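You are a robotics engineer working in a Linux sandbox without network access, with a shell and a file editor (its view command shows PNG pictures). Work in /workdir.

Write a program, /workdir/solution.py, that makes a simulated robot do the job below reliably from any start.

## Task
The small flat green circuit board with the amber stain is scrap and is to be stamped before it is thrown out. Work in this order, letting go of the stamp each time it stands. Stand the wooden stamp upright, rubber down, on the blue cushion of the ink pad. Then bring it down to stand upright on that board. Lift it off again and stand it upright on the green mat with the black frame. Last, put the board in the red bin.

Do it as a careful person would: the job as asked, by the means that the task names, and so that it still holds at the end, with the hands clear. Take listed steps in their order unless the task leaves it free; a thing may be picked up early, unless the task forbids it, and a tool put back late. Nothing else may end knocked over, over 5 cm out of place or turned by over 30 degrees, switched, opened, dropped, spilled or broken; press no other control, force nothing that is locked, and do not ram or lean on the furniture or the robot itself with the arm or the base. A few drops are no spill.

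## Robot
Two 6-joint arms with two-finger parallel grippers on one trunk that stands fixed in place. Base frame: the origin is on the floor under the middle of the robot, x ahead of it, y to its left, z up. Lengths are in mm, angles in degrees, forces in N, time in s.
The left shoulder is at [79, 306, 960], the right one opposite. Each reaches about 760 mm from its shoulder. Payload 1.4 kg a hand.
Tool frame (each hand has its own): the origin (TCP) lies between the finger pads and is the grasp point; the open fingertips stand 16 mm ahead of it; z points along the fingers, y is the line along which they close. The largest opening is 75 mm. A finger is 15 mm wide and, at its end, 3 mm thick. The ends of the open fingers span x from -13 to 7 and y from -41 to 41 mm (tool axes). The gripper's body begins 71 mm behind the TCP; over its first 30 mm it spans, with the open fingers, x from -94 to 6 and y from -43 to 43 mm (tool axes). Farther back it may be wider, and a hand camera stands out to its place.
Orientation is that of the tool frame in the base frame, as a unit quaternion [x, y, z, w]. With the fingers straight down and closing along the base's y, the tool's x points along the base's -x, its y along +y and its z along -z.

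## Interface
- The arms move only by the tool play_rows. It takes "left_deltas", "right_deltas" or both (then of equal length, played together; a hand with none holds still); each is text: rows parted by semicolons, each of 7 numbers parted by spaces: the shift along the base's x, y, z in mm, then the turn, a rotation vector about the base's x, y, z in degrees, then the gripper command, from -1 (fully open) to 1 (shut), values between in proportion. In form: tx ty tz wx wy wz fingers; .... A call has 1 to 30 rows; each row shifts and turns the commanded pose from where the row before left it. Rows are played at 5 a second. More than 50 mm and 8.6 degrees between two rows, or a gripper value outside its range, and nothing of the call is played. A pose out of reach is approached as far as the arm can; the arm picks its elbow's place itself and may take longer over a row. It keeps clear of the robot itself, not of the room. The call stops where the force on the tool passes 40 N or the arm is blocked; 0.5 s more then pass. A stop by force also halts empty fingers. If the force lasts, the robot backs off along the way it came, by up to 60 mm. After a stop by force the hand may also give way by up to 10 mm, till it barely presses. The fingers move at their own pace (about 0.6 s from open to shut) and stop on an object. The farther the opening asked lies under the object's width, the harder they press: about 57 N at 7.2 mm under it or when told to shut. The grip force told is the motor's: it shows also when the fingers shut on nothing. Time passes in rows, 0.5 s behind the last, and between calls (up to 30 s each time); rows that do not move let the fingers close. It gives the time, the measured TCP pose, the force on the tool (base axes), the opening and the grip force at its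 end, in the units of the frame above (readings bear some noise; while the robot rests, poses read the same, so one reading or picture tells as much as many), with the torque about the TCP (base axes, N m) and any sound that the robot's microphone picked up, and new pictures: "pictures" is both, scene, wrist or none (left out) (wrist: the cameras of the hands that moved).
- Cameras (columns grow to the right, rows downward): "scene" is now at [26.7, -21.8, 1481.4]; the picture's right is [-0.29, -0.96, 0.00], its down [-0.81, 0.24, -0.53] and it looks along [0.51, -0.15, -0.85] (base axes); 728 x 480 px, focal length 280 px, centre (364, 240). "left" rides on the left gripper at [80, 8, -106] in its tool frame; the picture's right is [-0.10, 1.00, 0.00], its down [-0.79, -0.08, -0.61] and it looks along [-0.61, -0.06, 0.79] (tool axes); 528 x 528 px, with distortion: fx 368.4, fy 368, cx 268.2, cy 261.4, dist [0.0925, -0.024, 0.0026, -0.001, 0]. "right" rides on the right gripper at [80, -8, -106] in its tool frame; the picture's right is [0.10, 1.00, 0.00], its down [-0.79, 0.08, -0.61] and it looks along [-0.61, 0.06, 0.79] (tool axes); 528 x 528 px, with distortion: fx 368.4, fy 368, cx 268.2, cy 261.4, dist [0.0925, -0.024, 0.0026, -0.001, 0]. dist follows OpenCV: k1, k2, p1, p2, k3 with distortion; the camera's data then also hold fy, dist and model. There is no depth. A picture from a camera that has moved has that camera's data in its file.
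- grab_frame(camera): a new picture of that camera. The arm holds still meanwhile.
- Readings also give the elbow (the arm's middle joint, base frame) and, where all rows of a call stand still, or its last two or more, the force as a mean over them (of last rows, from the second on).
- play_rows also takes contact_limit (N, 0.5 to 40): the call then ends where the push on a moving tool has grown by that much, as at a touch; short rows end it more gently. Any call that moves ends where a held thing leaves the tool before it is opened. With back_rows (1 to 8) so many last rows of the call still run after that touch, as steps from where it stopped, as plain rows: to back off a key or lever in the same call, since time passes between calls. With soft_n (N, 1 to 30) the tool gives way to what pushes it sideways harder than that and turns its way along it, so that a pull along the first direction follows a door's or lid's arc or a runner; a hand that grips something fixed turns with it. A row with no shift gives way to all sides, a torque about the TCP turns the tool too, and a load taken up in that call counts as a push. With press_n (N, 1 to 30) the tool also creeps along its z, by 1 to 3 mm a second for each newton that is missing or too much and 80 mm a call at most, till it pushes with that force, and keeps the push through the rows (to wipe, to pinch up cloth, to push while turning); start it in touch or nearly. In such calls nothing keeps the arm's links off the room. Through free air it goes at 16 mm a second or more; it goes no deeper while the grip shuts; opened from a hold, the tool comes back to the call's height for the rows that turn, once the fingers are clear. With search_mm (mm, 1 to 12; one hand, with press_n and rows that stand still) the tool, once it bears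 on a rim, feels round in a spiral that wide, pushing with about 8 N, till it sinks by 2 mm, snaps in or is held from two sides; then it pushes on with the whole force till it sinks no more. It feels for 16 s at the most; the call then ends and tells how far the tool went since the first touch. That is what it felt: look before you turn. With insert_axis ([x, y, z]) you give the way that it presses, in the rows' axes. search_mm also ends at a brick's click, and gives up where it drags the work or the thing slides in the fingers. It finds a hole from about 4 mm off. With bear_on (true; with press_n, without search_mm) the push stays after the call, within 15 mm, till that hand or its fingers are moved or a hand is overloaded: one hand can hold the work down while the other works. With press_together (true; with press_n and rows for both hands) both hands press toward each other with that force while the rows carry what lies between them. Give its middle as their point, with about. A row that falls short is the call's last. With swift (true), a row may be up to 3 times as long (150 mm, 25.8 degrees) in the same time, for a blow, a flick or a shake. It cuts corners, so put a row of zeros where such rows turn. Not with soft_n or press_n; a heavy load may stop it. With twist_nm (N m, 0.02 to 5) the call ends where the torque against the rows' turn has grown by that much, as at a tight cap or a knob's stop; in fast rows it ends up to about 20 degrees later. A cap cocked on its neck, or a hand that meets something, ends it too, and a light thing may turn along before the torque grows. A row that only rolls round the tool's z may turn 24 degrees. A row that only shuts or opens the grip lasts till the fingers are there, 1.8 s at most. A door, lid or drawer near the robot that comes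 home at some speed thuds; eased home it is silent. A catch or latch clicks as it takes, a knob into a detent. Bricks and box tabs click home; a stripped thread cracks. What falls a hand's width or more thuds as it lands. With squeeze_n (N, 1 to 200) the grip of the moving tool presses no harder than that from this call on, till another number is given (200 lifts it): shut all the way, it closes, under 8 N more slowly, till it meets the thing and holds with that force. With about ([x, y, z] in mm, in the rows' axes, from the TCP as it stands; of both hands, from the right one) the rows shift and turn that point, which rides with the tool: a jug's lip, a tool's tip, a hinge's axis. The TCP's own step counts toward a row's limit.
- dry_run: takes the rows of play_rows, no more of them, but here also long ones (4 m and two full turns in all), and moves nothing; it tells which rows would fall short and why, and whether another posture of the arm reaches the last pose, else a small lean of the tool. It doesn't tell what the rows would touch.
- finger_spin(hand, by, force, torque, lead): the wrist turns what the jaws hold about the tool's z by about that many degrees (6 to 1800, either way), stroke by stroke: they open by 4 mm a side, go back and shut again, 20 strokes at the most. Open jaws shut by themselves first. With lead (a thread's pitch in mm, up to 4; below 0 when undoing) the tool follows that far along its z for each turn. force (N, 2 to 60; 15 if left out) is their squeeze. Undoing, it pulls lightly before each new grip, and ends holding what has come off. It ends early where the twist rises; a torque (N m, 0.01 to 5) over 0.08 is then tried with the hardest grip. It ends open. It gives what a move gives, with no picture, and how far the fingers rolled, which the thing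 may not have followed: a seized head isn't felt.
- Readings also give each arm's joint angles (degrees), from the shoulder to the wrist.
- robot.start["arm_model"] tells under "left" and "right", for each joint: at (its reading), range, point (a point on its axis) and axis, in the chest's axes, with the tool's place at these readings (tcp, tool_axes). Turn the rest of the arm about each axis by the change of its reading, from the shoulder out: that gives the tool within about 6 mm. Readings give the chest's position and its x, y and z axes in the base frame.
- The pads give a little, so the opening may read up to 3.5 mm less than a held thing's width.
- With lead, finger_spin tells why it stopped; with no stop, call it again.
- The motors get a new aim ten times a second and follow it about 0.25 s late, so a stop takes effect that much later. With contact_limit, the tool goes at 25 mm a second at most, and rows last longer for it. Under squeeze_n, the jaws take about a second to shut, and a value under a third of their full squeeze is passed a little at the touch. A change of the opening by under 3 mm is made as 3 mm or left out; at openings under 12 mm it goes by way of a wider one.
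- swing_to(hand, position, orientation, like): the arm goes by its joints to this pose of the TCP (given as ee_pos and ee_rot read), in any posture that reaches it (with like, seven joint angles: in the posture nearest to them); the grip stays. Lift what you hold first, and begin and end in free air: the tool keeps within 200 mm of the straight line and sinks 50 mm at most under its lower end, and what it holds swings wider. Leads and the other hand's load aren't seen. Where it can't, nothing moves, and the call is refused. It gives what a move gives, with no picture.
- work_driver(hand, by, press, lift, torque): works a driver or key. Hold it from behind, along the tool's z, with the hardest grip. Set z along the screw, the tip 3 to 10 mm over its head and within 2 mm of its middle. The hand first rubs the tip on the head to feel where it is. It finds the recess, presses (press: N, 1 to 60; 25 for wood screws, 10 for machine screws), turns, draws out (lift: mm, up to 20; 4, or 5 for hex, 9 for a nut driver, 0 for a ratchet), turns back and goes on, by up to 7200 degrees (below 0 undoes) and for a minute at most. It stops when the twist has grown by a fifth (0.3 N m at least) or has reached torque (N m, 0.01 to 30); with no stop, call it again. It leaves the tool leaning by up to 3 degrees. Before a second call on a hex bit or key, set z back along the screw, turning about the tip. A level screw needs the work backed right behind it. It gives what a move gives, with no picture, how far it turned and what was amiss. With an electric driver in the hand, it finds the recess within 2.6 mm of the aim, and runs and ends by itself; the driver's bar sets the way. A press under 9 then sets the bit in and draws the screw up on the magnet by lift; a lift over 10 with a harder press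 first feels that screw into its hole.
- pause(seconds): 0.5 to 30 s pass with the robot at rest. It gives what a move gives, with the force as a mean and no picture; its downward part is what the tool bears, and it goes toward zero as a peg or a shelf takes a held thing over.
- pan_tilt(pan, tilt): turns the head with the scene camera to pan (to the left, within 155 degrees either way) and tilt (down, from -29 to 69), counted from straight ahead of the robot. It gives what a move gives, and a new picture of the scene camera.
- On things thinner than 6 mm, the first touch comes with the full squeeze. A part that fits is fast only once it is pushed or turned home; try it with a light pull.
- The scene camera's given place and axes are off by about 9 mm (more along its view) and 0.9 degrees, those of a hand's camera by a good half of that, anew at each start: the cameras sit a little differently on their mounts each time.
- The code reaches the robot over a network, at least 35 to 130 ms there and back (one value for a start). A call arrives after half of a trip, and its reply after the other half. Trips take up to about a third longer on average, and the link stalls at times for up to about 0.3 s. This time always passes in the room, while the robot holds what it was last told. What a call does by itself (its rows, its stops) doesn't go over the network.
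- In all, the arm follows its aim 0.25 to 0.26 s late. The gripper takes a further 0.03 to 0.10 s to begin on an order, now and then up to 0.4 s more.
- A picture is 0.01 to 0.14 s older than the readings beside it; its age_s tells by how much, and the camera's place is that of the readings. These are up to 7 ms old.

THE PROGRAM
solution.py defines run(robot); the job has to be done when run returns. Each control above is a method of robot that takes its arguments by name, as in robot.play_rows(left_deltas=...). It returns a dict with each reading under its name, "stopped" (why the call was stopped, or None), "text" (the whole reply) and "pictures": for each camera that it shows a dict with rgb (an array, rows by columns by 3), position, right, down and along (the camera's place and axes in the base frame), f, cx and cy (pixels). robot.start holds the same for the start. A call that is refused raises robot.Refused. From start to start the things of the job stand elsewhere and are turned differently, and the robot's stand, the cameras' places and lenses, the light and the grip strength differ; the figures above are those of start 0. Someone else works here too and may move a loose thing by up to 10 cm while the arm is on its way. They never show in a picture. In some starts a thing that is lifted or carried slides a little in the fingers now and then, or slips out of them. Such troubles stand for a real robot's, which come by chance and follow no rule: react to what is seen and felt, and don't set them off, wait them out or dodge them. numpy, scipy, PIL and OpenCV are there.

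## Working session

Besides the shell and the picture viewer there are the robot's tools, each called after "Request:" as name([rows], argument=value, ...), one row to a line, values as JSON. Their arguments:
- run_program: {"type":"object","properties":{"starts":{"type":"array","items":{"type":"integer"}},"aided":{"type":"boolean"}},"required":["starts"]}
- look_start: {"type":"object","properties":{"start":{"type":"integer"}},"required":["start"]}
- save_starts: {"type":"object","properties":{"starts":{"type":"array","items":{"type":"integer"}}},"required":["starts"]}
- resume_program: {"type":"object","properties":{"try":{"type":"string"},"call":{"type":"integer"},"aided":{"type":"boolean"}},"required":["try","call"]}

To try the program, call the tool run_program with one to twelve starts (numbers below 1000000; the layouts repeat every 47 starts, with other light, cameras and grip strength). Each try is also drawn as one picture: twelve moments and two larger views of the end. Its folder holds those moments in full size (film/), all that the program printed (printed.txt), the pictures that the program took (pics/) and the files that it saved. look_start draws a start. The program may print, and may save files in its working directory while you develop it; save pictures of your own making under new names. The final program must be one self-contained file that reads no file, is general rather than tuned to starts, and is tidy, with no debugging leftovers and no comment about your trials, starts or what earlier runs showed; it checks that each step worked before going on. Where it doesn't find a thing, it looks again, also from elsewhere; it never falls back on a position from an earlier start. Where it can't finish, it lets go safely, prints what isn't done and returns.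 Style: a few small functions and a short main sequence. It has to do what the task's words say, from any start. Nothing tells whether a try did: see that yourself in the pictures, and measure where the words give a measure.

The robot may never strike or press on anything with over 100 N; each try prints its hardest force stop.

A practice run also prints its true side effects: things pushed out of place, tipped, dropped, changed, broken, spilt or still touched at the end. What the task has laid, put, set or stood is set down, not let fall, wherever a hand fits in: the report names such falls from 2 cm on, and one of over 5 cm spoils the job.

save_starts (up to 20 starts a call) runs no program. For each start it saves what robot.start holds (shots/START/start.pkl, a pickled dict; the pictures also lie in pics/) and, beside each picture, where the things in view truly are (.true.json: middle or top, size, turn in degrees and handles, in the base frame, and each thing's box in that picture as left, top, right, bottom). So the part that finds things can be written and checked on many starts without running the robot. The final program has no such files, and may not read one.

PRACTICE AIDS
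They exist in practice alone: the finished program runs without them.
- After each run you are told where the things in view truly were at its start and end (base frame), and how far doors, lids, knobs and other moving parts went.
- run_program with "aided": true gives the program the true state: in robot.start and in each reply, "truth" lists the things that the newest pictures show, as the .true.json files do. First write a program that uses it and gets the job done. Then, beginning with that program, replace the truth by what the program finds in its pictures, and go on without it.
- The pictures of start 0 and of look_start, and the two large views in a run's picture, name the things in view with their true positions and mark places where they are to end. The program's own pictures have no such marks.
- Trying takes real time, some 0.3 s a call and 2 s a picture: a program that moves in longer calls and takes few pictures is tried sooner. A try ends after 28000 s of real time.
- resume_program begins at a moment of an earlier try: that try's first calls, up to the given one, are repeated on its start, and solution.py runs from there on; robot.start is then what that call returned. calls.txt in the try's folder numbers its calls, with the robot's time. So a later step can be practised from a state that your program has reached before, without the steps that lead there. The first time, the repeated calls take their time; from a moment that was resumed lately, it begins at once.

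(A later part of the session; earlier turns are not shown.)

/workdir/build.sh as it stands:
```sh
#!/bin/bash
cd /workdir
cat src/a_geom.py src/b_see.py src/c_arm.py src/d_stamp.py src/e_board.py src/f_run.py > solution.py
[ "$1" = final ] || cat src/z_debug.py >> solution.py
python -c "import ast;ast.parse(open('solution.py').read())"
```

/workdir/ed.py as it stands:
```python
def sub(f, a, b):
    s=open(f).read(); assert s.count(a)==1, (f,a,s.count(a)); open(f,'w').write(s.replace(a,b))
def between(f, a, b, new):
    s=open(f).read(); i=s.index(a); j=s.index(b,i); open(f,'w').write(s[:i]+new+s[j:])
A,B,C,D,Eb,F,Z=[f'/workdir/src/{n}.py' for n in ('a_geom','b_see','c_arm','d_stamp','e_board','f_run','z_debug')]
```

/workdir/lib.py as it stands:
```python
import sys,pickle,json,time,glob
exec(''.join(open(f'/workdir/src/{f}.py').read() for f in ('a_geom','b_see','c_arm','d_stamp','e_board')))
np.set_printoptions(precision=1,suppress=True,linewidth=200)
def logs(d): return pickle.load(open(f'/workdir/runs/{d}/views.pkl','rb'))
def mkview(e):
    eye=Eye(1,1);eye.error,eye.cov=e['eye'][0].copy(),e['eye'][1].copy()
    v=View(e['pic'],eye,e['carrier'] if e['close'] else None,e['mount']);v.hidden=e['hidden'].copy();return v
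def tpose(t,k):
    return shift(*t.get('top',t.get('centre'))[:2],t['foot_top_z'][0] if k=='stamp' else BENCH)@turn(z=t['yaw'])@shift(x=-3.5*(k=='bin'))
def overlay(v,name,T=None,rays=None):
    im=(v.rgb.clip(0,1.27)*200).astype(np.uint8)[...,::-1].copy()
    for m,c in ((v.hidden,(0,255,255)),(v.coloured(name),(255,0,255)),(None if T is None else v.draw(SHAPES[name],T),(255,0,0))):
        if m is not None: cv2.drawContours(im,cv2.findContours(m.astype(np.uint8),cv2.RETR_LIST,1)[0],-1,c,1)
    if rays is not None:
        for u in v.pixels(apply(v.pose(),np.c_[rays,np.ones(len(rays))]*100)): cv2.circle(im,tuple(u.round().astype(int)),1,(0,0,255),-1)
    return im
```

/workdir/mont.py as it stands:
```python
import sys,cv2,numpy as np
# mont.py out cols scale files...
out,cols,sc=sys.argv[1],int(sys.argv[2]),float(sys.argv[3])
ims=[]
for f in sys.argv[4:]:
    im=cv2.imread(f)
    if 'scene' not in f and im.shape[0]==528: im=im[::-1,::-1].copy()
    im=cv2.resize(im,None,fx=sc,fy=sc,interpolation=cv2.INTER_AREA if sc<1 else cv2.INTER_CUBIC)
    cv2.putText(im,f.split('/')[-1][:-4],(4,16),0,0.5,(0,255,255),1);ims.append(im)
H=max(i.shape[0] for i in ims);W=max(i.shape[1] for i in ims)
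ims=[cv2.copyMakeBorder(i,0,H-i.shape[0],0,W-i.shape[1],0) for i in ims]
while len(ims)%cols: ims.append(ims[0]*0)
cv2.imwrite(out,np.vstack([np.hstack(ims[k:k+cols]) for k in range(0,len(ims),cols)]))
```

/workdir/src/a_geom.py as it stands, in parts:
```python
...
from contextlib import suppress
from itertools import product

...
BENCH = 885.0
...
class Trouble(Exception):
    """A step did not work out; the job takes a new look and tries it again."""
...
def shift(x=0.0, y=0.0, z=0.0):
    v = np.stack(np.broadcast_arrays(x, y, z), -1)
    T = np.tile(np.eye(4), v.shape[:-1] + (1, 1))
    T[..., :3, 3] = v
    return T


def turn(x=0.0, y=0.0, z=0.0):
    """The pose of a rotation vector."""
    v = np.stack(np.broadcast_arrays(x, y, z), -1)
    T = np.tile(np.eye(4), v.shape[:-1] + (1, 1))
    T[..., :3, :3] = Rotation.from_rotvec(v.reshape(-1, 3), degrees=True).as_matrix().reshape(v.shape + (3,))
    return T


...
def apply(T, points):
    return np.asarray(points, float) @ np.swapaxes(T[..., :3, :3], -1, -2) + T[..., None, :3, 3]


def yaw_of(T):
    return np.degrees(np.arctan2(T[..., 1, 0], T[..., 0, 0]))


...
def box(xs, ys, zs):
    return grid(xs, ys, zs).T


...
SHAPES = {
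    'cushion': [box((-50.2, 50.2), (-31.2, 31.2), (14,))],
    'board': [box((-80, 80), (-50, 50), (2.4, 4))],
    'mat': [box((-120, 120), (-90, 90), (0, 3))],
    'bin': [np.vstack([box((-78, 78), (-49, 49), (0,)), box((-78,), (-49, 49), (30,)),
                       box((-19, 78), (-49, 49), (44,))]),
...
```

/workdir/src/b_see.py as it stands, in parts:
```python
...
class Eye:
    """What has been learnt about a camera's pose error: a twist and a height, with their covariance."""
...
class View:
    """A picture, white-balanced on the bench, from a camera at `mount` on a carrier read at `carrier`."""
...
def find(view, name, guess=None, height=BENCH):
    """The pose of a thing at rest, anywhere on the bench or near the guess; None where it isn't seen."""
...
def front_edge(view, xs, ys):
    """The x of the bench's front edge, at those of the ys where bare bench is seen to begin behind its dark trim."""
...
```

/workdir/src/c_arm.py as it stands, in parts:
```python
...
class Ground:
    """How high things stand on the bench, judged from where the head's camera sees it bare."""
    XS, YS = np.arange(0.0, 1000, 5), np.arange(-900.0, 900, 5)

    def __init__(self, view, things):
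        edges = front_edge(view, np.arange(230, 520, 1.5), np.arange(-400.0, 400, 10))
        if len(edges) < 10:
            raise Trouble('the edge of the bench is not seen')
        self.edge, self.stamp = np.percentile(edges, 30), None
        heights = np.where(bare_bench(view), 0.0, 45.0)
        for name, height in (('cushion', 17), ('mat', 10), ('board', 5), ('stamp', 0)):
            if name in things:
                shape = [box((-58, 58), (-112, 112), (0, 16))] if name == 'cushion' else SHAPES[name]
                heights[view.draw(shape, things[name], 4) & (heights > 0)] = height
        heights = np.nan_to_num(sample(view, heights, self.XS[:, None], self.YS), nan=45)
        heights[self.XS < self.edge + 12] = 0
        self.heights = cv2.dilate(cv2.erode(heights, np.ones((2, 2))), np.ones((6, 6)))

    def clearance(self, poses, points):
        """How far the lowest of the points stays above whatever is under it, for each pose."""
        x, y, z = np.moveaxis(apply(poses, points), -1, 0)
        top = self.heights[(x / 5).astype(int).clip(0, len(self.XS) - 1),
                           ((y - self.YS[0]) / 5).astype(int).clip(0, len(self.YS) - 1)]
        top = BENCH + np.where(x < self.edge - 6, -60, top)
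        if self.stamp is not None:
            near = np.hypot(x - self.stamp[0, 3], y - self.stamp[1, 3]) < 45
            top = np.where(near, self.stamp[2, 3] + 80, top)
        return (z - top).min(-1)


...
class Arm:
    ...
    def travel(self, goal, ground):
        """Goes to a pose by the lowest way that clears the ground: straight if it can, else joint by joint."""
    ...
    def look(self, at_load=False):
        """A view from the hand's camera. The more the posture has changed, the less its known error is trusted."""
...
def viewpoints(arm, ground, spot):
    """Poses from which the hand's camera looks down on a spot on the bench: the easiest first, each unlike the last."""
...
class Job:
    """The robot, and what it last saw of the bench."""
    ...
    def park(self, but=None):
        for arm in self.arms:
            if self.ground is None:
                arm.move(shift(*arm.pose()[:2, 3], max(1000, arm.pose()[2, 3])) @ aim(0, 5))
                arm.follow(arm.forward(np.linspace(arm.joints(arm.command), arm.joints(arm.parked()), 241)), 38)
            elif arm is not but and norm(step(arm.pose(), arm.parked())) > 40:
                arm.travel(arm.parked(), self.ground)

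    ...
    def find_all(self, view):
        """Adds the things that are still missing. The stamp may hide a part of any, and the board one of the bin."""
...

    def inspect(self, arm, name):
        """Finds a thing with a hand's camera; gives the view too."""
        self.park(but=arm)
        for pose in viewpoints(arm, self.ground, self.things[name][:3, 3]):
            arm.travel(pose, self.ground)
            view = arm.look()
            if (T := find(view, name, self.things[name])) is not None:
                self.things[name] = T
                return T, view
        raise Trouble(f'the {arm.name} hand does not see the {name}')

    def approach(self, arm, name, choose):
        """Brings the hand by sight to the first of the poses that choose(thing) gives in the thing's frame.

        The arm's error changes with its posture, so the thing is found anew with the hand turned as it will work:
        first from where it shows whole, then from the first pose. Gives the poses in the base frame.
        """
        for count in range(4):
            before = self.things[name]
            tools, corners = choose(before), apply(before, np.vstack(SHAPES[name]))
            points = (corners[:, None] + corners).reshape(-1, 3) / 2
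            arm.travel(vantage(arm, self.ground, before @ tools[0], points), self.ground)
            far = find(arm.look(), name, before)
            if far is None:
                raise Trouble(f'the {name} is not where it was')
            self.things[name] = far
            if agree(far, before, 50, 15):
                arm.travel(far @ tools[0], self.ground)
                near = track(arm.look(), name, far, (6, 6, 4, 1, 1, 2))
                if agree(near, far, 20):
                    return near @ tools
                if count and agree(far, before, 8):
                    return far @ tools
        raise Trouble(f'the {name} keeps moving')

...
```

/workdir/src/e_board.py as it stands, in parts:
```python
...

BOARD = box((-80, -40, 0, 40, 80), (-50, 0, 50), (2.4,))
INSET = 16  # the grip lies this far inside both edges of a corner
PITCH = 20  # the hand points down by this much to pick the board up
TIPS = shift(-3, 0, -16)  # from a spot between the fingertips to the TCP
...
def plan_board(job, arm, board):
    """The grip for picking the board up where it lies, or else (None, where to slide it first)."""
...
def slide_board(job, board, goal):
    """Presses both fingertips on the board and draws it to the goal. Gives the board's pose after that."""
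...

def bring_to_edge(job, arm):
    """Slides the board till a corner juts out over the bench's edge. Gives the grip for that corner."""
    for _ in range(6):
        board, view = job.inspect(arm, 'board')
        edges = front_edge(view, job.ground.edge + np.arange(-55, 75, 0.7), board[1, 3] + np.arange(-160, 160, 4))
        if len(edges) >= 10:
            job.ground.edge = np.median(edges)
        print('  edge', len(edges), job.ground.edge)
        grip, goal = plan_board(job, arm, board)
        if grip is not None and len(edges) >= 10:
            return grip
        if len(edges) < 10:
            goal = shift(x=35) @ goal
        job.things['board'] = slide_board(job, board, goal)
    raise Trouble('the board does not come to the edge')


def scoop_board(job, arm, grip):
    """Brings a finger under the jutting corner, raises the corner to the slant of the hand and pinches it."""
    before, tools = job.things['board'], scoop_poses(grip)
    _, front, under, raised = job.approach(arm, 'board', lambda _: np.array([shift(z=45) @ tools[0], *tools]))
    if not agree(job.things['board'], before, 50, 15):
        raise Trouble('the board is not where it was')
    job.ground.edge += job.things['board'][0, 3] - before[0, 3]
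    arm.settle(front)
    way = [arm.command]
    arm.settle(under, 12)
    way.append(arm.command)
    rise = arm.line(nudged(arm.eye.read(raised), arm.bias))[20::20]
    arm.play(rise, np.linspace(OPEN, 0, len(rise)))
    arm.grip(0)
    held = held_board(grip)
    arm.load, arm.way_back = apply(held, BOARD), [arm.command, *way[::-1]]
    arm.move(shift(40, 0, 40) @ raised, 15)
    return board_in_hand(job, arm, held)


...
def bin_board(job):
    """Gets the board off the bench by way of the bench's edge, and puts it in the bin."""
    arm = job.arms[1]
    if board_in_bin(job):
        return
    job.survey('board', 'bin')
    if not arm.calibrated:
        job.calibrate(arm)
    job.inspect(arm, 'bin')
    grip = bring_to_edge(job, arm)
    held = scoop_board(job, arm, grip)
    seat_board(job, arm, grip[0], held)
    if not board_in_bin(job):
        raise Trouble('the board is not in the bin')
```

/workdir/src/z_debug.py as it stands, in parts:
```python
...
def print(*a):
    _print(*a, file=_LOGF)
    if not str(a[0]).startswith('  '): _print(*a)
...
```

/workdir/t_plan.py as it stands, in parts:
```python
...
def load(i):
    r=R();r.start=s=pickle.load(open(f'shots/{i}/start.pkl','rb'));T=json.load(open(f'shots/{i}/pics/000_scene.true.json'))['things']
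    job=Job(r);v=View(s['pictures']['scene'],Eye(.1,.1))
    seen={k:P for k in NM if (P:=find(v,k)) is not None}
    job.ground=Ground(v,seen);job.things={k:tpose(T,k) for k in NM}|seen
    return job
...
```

```bash
cd /workdir; grep -n -B1 'edge 6' runs/019_start23/log.txt | head -2 | cut -c1-100; python mont.py v/a.png 3 0.7 runs/019_start14/dbg/114_board* runs/019_start22/dbg/131_board* runs/019_start22/dbg/145_board*; awk '/TRUE cushion/{f=1} f' runs/019_start21/log.txt | grep -v 'head ov' | head -24 | cut -c1-140; python - <<'E'
from lib import *
p=None
for e in logs('019_start21'):
    t=e['truth']['cushion']
    if t and (t['top'],t['yaw'])!=p: p=(t['top'],t['yaw']);print(e['n'],p)
E
```

```text
185-  149 find board hand ov 0.99 [361.9  34.1 885. ] yaw 106 lean 0.0 err [ 2.9 13.1] 1 true z 885.
186:  edge 6 319.7000000000003
  TRUE cushion spare 11.0 tilt 0
  plan board right 0.15 tilt 35 -2
   > 53 follow travel calibrate [ 372.5 -111.9 1017.1] lag [-0.3 -2.6  1.  -0.3 -0.1 -0.4] F [-3.5 -2.9 -2.5] w 74.9
   > 55 follow travel calibrate [ 395.4 -132.3 1016.6] lag [-0.7  0.3  0.5 -0.4 -0.3 -0.3] F [-3.1 -1.  -2.3] w 74.9
   > 57 follow travel calibrate [ 363.5  -78.1 1017. ] lag [-0.8 -0.6  0.9  0.3  0.1  0.2] F [-2.  -2.8 -1.5] w 74.9
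  mount (array([-4.9, -1.1, -1.5]), np.float64(0.5268670819006331), array([170.1, 201. , 375.4, 218. ]))
  58 find board hand ov 0.99 [426.2 -76.8 884.8] yaw -4 lean 0.1 err [2.2 4.2] 2 true z 885.0 tilt 0 [ 0.3 -1.  -0.1  1.7]
  58 find board hand ov 0.98 [426.  -76.7 885.3] yaw -4 lean 0.1 err [2.  4.3] 2 true z 885.0 tilt 0 [ 0.4 -0.8 -0.2  1.6]
  58 find board hand ov 0.99 [426.9 -80.5 884.6] yaw -4 lean 0.3 err [2.9 0.5] 2 true z 885.0 tilt 0 [ 0.4 -1.2 -0.2  0.9]
   > 59 follow travel take_stamp [ 364.1   60.5 1021.6] lag [-1.1 -1.5  2.   0.2  0.3  0. ] F [-2.7 -5.7 -3.1] w 74.9
  60 track stamp hand ov 0.90 [415.9  62.9 899.6] yaw 110 lean 0.8 err [ 4.9 -1.5] 2 true z 899.0 tilt 0 
   > 61 follow move take_stamp [390.   61.7 998.1] lag [-1.1 -0.6  7.5  0.4 -0.6 -0.2] F [ 0.2 -0.2  1.4] w 74.9
  62 track stamp hand ov 0.90 [416.9  61.2 900.1] yaw 110 lean 1.0 err [ 6.1 -3.2] 2 true z 899.0 tilt 0 
   > 63 follow move settle [414.7  62.3 967.2] lag [-1.3  0.1  8.4  0.5 -0.6 -0.1] F [-1.2  0.6  1.5] w 74.9
   > 64 follow move settle [415.1  61.9 954.5] lag [-2.  -0.1  3.3 -0.2 -0.3  0. ] F [-4.7 -6.  -2.7] w 74.9
   > 65 follow move settle [416.6  62.5 955.5] lag [-1.3  0.2  0.4 -0.3 -0.3  0.2] F [-1.6 -1.9 -0.6] w 74.9
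   > 66 follow move settle [416.3  61.6 955.5] lag [-1.1 -0.3 -2.5 -0.7 -0.2  0.2] F [-2.1 -2.2 -1.2] w 74.9
  67 track stamp hand ov 0.89 [416.7  61.8 901.1] yaw 110 lean 1.0 err [ 5.9 -2.6] 2 true z 899.0 tilt 0 
   > 68 follow move settle [416.   62.4 956.5] lag [-0.9 -0.7 -5.5 -0.8  0.1  0.4] F [-0.2  0.2 -0.4] w 74.9
   > 69 follow move settle [415.6  62.7 958.8] lag [-1.2 -0.8 -6.2 -0.8  0.4  0.4] F [3.2 2.7 0.1] w 74.9
  70 track stamp hand ov 0.89 [416.4  62.  901.3] yaw 110 lean 0.8 err [ 5.6 -2.5] 2 true z 899.0 tilt 0 
   > 71 grip take_stamp stand_stamp [415.1  63.1 960.2] lag [-1.7 -0.4 -4.8 -0.6  0.4  0.3] F [1.6 1.6 0.2] w 29.2
   > 72 follow move take_stamp [414.9  62.8 989.4] lag [-1.5 -0.7  0.2 -0.1 -0.1  0.3] F [-4.3 -4.3 -1.4] w 29.2
  73 track stamp hand ov 0.90 [415.4  62.8 931.2] yaw 112 lean 5.7 err [ 8.3 -1.7] 4 true z 928.0 tilt 1 
5 ([404.0, 69.0, 899.0], -72.0)
139 ([408.0, 86.0, 899.0], -77.0)
```

View /workdir/v/a.png

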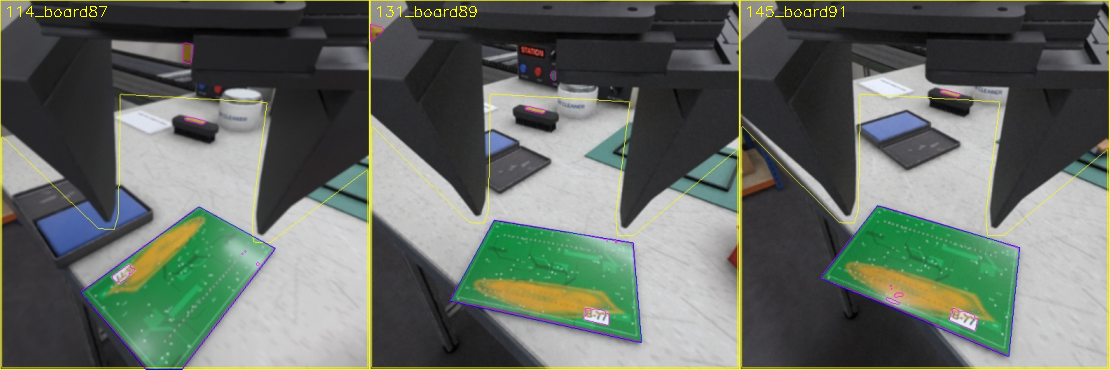

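```bash
cd /workdir; awk '/green 0/{f=1} f' runs/019_start21/log.txt | grep -v 'head ov' | head -42 | cut -c1-130 | grep -v '^   >.*touch_down'; python mont.py v/a.png 3 0.7 runs/019_start21/dbg/1[12]*_board*[0-9].jpg runs/019_start21/dbg/13*_board*[0-9].jpg
```

```text
  green 0 4825 0
   > 121 follow travel inspect [ 416.7 -287.  1023.4] lag [-1.7 -2.7  2.2 -0.2 -0.2 -0.6] F [-3.   0.3 -2.4] w 74.9
  122 find bin hand ov 0.99 [ 472.4 -293.2  884.8] yaw -99 lean 0.1 err [3.9 1.3] 3 true z 885.0 tilt 0 [ 0.6 -1.4 -0.1  3. ]
   > 123 follow travel inspect [ 371.1 -112.4 1014.6] lag [-1.8 -3.1  1.5  0.   0.2 -0.5] F [-1.8 -1.7 -1.9] w 74.9
  124 find board hand ov 0.99 [426.2 -77.2 884.8] yaw -4 lean 0.1 err [2.2 3.8] 2 true z 885.0 tilt 0 [ 0.4 -1.  -0.   1.6]
  edge 25 317.30000000000024
  board plan: here 537594.32 there 0.06 0.29 inside 109 goal 34.0 60.0 -30.0
  slide plan 1 0.17 0.0 0.0 30.0 15.0
   > 125 follow travel slide_board [422.9 -80.1 952.1] lag [-2.2 -2.2  3.6  0.  -0.2 -0.1] F [-4.4 -3.3 -0.9] w 74.9
   > 126 follow move settle [425.6 -78.2 941.1] lag [ 0.5 -0.3  7.6  0.4 -0.7 -0.1] F [-1.2 -0.5  2.1] w 74.9
   > 127 follow move settle [425.2 -78.3 932.1] lag [ 0.5 -0.7  5.5  0.2 -0.7 -0.1] F [-2.8 -1.9  0.5] w 74.9
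  128 find board hand ov 0.99 [426.7 -79.1 884.8] yaw -4 lean 0.1 err [2.7 1.9] 2 true z 885.0 tilt 0 [ 0.5 -0.9 -0.1  0.6]
   > 134 follow slide_board bring_to_edge [373.  -21.7 907.6] lag [22.4 -2.4 20.   0.1 -5.6  0.3] F [ 3.7 -1.5  7.5] w 74.9
   > 135 follow slide_board bring_to_edge [351.1 -14.7 908.3] lag [21.8  1.4 20.7  0.9 -5.7  0.3] F [5.  1.  8.2] w 74.9
  slid [-75.3  64.    1.8   2.   -4.2 -30. ] asked [-74.7  60.1   0.2  -0.   -0.1 -30.1]
   > 136 follow relax slide_board [352.8 -16.  909.6] lag [ 1.7 -1.3  1.3 -0.2 -0.3 -0.2] F [ 1.2  0.2 -0.8] w 74.9
   > 137 follow move slide_board [352.7 -17.9 947.7] lag [-0.1 -1.9 -6.9 -0.9  0.8 -0. ] F [-0.1  0.3 -2.7] w 74.9
   > 138 follow travel inspect [ 315.4  -48.4 1014.3] lag [ 0.  -0.6 -6.2 -0.9  0.5 -0.1] F [-0.4  0.6 -2.6] w 74.9
  139 find board hand ov 0.98 [354.9 -15.8 885. ] yaw -33 lean 0.0 err [2.9 2.2] 2 true z 885.0 tilt 0 [ 0.8 -1.1 -0.2 -0.5]
  edge 15 322.3000000000005
  board plan: here 0.07 there 0.13 0.07 inside 33 goal 38.0 -30.0 0.0
   > 140 follow travel approach [240.1 -81.9 952.3] lag [ 0.4  1.2  0.5  0.   0.4 -0.1] F [0.2 1.8 0.5] w 74.9
   * [([352.0, -18.0, 887.0], 145.0, 0, [885.0, 890.0]), ([468.0, -298.0, 907.0], -102.0, 0, [885.0, 929.0])]
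  141 find board hand ov 0.97 [355.3 -10.4 885. ] yaw -34 lean 0.0 err [3.3 7.6] 1 true z 885.0 tilt 0 [ 1.8 -0.8  1.3 -1.8]
   > 142 follow travel approach [240.2 -16.9 953.8] lag [ 0.2 -2.1  0.8  0.3  0.1  0.3] F [ 1.7 -4.3 -0.4] w 74.9
   * [([352.0, -18.0, 887.0], 145.0, 0, [885.0, 890.0]), ([468.0, -298.0, 907.0], -102.0, 0, [885.0, 929.0])]
  143 track board hand ov 0.98 [356.4 -10.9 886.2] yaw -34 lean 0.1 err [4.4 7.1] 1 true z 885.0 tilt 0 [ 1.8 -0.8  1.3 -1.8]
   > 144 follow move settle [240.4 -13.2 912.2] lag [-0.6  1.9  3.2  0.8  0.2  0.3] F [-1.4  0.9  2.2] w 74.9
   * [([352.0, -18.0, 887.0], 145.0, 0, [885.0, 890.0]), ([468.0, -298.0, 907.0], -102.0, 0, [885.0, 929.0])]
   > 145 follow move settle [240.8 -14.8 908.1] lag [-0.8  2.   2.1  0.6  0.2  0.3] F [-0.8  0.   1.7] w 74.9
   * [([352.0, -18.0, 887.0], 145.0, 0, [885.0, 890.0]), ([468.0, -298.0, 907.0], -102.0, 0, [885.0, 929.0])]
   > 146 follow move settle [293.2  -4.9 904.9] lag [-2.3 -3.3  0.7 -0.3 -0.2 -0.2] F [-1.7 -3.   0.6] w 74.9
   * [([352.0, -18.0, 887.0], 145.0, 0, [885.0, 890.0]), ([468.0, -298.0, 907.0], -102.0, 0, [885.0, 929.0])]
   > 147 follow move settle [295.8   1.4 907.3] lag [-1.3 -1.5  1.2 -0.3 -0.3 -0.1] F [-1.2 -3.1  0.8] w 74.9
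   * [([352.0, -18.0, 887.0], 145.0, 0, [885.0, 890.0]), ([468.0, -298.0, 907.0], -102.0, 0, [885.0, 929.0])]
   > 148 scoop_board bin_board attempt [296.4   0.9 945.3] lag [-0.6 -1.9 -6.5 -1.3  0.3  0.1] F [-0.2  0.5 -3.3] w 3.2
   * [([362.0, -15.0, 920.0], 143.0, 21, [887.0, 953.0]), ([468.0, -298.0, 907.0], -102.0, 0, [885.0, 929.0])]
```

View /workdir/v/a.png

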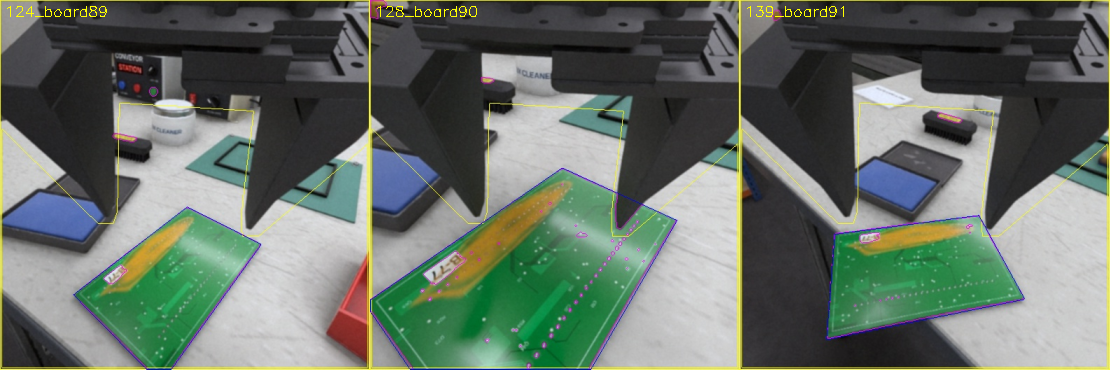

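```bash
cd /workdir; cat > t_ground.py <<'E'
from lib import *
d,n=sys.argv[1],int(sys.argv[2])
V=logs(d);e=[e for e in V if not e['close'] and e['n']<=n][-1]
class R: pass
r=R();r.start=pickle.load(open('shots/0/start.pkl','rb'))
job=Job(r);v=View(e['pic'],Eye(.1,.1));job.find_all(v);g=Ground(v,job.things)
print({k:(T[:2,3].round().tolist(),round(yaw_of(T))) for k,T in job.things.items()},g.edge)
im=cv2.resize((g.heights[50:170,60:300]*5).astype(np.uint8),None,fx=5,fy=5,interpolation=0);im=cv2.cvtColor(im,cv2.COLOR_GRAY2BGR)
px=lambda p:(np.c_[p[:,1]+600,p[:,0]-250]).round().astype(np.int32)
for k,t in e['truth'].items():
    if t: cv2.polylines(im,[cv2.convexHull(px(apply(tpose(t,k),np.vstack(SHAPES[k]))))],True,(0,255,0),1)
if len(sys.argv)>3:
    for p in px(apply(shift(float(sys.argv[3]),float(sys.argv[4]),BENCH)@turn(z=float(sys.argv[5])),BOARD)): cv2.circle(im,tuple(p),3,(0,0,255),-1)
cv2.imwrite('v/a.png',im[::-1,::-1])
E
python t_ground.py 019_start21 124 351.3 -17.2 -34
```

```text
{'cushion': ([407.0, 69.0], 107), 'board': ([428.0, -77.0], -6), 'mat': ([692.0, -98.0], 90), 'bin': ([470.0, -284.0], -102), 'stamp': ([693.0, -96.0], -4)} 320.0
```

View /workdir/v/a.png

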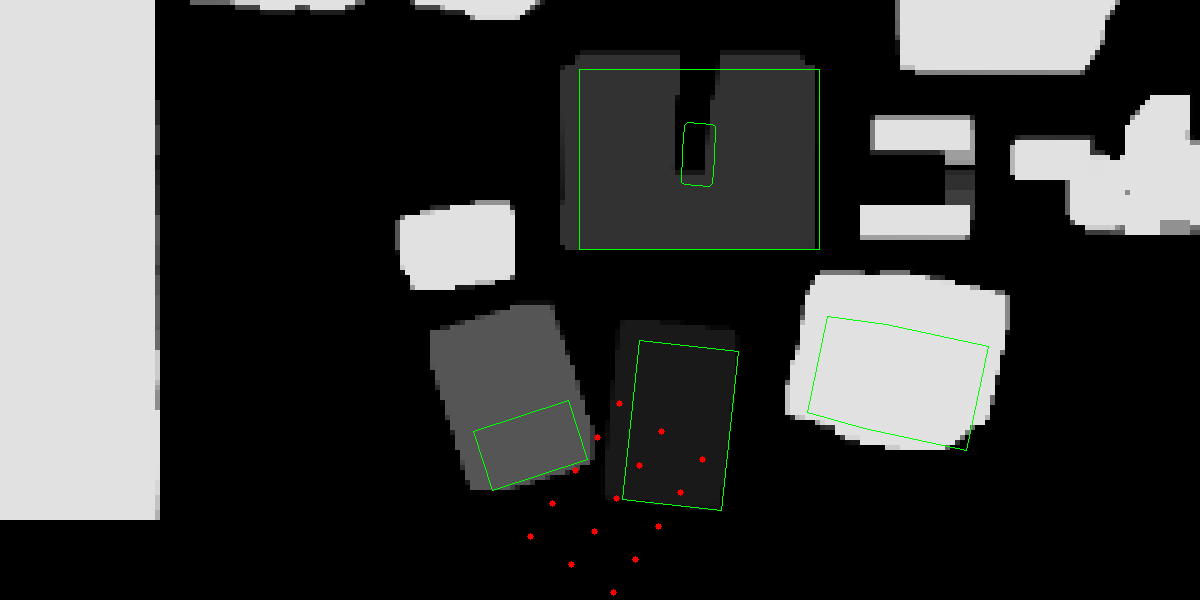

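```bash
cd /workdir; python - <<'E'
from ed import *
sub(C,"cv2.dilate(cv2.erode(heights, np.ones((2, 2))), np.ones((6, 6)))","cv2.dilate(cv2.erode(heights, np.ones((3, 3))), np.ones((7, 7)))")
sub(C,"XS, YS = np.arange(0.0, 1000, 5), np.arange(-900.0, 900, 5)","XS, YS = np.arange(2.5, 1000, 5), np.arange(-897.5, 900, 5)")
sub(C,"((y - self.YS[0]) / 5)","((y + 900) / 5)")
sub(Eb,"BOARD = box((-80, -40, 0, 40, 80), (-50, 0, 50), (2.4,))","BOARD = box(range(-80, 81, 20), range(-50, 51, 25), (2.4,))")
between(C,"    def inspect","    def approach",'''    def sightings(self, arm, name):
        """Finds a thing with a hand's camera, from one side after another. Gives its pose and the view each time."""
        self.park(but=arm)
        seen = None
        for pose in viewpoints(arm, self.ground, self.things[name][:3, 3]):
            arm.travel(pose, self.ground)
            view = arm.look()
            if (T := find(view, name, self.things[name])) is not None:
                self.things[name] = seen = T
                yield T, view
        if seen is None:
            raise Trouble(f'the {arm.name} hand does not see the {name}')

''')
sub(Eb,"job.inspect(arm, 'bin')","next(job.sightings(arm, 'bin'))")
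between(Eb,"def bring_to_edge","def scoop_board",'''def measure_edge(job, arm):
    """Finds the board with the hand's camera and, once it lies near, the bench's edge in the same view."""
    for board, view in islice(job.sightings(arm, 'board'), 3):
        edges = front_edge(view, job.ground.edge + np.arange(-55, 75, 0.7), board[1, 3] + np.arange(-170, 170, 2))
        print('  edge', len(edges), np.median(edges) if len(edges) else None)
        if len(edges) >= 8:
            job.ground.edge = np.median(edges)
        if len(edges) >= 8 or board[0, 3] > job.ground.edge + FAR:
            return


def bring_to_edge(job, arm):
    """Slides the board till a corner juts out over the bench's edge. Gives the grip for that corner."""
    for _ in range(6):
        measure_edge(job, arm)
        board = job.things['board']
        grip, goal = plan_board(job, arm, board)
        if grip is not None:
            return grip
        caution = 30 * (board[0, 3] > job.ground.edge + FAR)
        job.things['board'] = slide_board(job, board, shift(x=caution) @ goal)
    raise Trouble('the board does not come to the edge')


''')
sub(Eb,"PITCH = 20 ","FAR = 120  # from farther behind the bench's edge, the board is first slid only part of the way\nPITCH = 20 ")
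sub(A,"import product","import islice, product")
E
./build.sh; cat t_plan2.py
```

```text
exec(open('t_plan.py').read().split("if __name__")[0])
_p=print
for i in range(int(sys.argv[1]),47,2):
    job=load(i);job.ground.stamp=None;out=[];t0=time.time()
    print=lambda *a:out.append(' '.join(map(str,a[1:])))
    try:
        g,goal=plan_board(job,job.arms[1],job.things['board'])
        g,goal=plan_board(job,job.arms[1],goal)
        out[-1]=out[-1][:5]+str((g[0],round(g[1]+yaw_of(job.things['board'])*0),g[2]))
    except Exception as e: out.append(repr(e))
    _p(i,' | '.join(out),'%.1fs'%(time.time()-t0))
```

```bash
cd /workdir; (python t_plan2.py 0 > /tmp/p0 2>&1 &) ; python t_plan2.py 1 > /tmp/p1 2>&1; sleep 8; cat /tmp/p0 /tmp/p1 | sort -n | awk '{printf "%s:%s,%s(%s %s %s)%s  ", $1,$4,$5,$9,$10,$11,$13; if (NR%4==0) print ""}' | sed 's/\.0//g'; echo; (python t_plan.py 0 > /tmp/p0 2>&1 &) ; python t_plan.py 1 > /tmp/p1 2>&1; sleep 8; cat /tmp/p0 /tmp/p1 | sort -n | awk '$3>0.5||$9>0.5||$15>0.6'
```

```text
1:0.1,0.28(34 120 -10)0.1  3:0.1,0.13(34 0 -20)0.1  5:0.38,18(30 -150 10)0.38  7:09,0.19(34 0 -30)09  
9:0.15,0.28(34 60 -30)0.15  11:04,01(38 0 0)04  13:08,0.13(34 0 20)08  15:0.26,03(34 0 0)0.26  
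17:0.14,0.28(38 0 -50)0.14  19:0.12,01(38 0 0)0.12  21:0.14,0.27(34 30 -30)0.14  23:08,0.18(34 0 30)08  
25:08,01(38 0 0)08  27:09,0.26(38 30 -40)09  29:09,06(38 0 -10)09  31:0.23,0.16(42 0 30)0.23  
33:0.19,08(30 0 0)0.19  35:0.11,0.56(34 120 -60)0.11  37:07,03(34 0 0)07  39:09,0.11(38 0 -20)09  
41:0.1,06(38 0 -10)0.1  43:0.24,03(34 0 0)0.24  45:04,0.1(34 0 10)04  
0 115770735677.35 there 0.09 0.13 inside 145 goal 34.0 0.0 20.0 | 0.09 ((1, 1), -150, -90) 2.0s
2 21559801.58 there 0.22 0.54 inside 117 goal 26.0 30.0 40.0 | 0.22 ((1, -1), 160, -90) 2.0s
4 1197939607368397.5 there 0.19 0.03 inside 195 goal 34.0 0.0 0.0 | 0.19 ((-1, 1), -10, -90) 2.0s
6 2864364.88 there 0.19 0.24 inside 117 goal 34.0 30.0 -30.0 | 0.19 ((-1, 1), 10, -90) 2.1s
8 1292163144819.36 there 0.19 0.93 inside 144 goal 30.0 0.0 30.0 | 0.19 ((1, 1), -130, -90) 2.1s
9 left 0.37 tilt 50 -2 | right 0.18 tilt 50 -2 | right 1.44 tilt 70 5 0.9s
10 569696324053.78 there 0.22 0.23 inside 165 goal 34.0 0.0 -40.0 | 0.22 ((-1, 1), 10, -90) 2.1s
12 6342133342359571.0 there 0.07 0.03 inside 202 goal 34.0 0.0 0.0 | 0.07 ((-1, 1), -20, -90) 2.1s
14 1745.17 there 0.09 0.03 inside 81 goal 34.0 0.0 0.0 | 0.09 ((-1, 1), 0, -90) 2.1s
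16 118585.0 there 0.05 0.42 inside 76 goal 34.0 90.0 40.0 | 0.05 ((1, 1), -110, -90) 2.0s
18 40860.25 there 0.12 0.43 inside 78 goal 34.0 -120.0 40.0 | 0.12 ((1, 1), -140, -90) 1.9s
20 21509443471269.62 there 0.1 0.26 inside 180 goal 38.0 -30.0 -40.0 | 0.1 t((-1, -1), 60, -90) 1.3s
22 1.4799913229082716e+20 there 0.09 0.13 inside 226 goal 30.0 0.0 10.0 | 0.09 ((1, 1), -110, -90) 2.0s
24 139.93 there 0.14 0.32 inside 77 goal 38.0 -90.0 30.0 | 0.14 ((1, -1), 140, -90) 1.9s
26 61230203565.58 there 0.06 0.08 inside 156 goal 34.0 0.0 10.0 | 0.06 ((-1, 1), -30, -90) 1.2s
28 3.564973105782802e+18 there 0.1 0.33 inside 214 goal 34.0 0.0 -60.0 | 0.1 t((-1, 1), -80, -90) 2.0s
30 1500944729411.22 there 0.3 0.2 inside 172 goal 46.0 0.0 -40.0 | 0.3 t((-1, -1), 50, -90) 1.9s
32 182.4 there 0.11 0.13 inside 73 goal 38.0 -30.0 10.0 | 0.11 ((-1, 1), -30, -90) 1.9s
34 3222110.83 there 0.07 0.03 inside 115 goal 34.0 0.0 0.0 | 0.07 ((-1, 1), -20, -90) 2.0s
36 1.947338745749687e+16 there 0.07 0.28 inside 189 goal 34.0 0.0 50.0 | 0.07 ((1, 1), -140, -90) 1.9s
38 7561966.33 there 0.05 0.01 inside 123 goal 38.0 0.0 0.0 | 0.05 ((-1, 1), -20, -90) 1.5s
40 3231.34 there 0.13 0.08 inside 85 goal 38.0 0.0 -10.0 | 0.13 ((-1, 1), 0, -90) 1.1s
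42 157383556.64 there 0.05 0.08 inside 123 goal 34.0 0.0 -10.0 | 0.05 ((-1, 1), -50, -90) 1.1s
44 30611479.59 there 0.19 0.13 inside 121 goal 34.0 60.0 0.0 | 0.19 ((-1, 1), -20, 90) 1.4s
45 left 0.3 tilt 35 -2 | left 0.15 tilt 35 -2 | left 1.95 tilt 73 5 0.7s
46 5.4370780396590483e+17 there 0.11 0.31 inside 216 goal 38.0 0.0 60.0 | 0.11 ((1, -1), 150, -90) 2.1s
```

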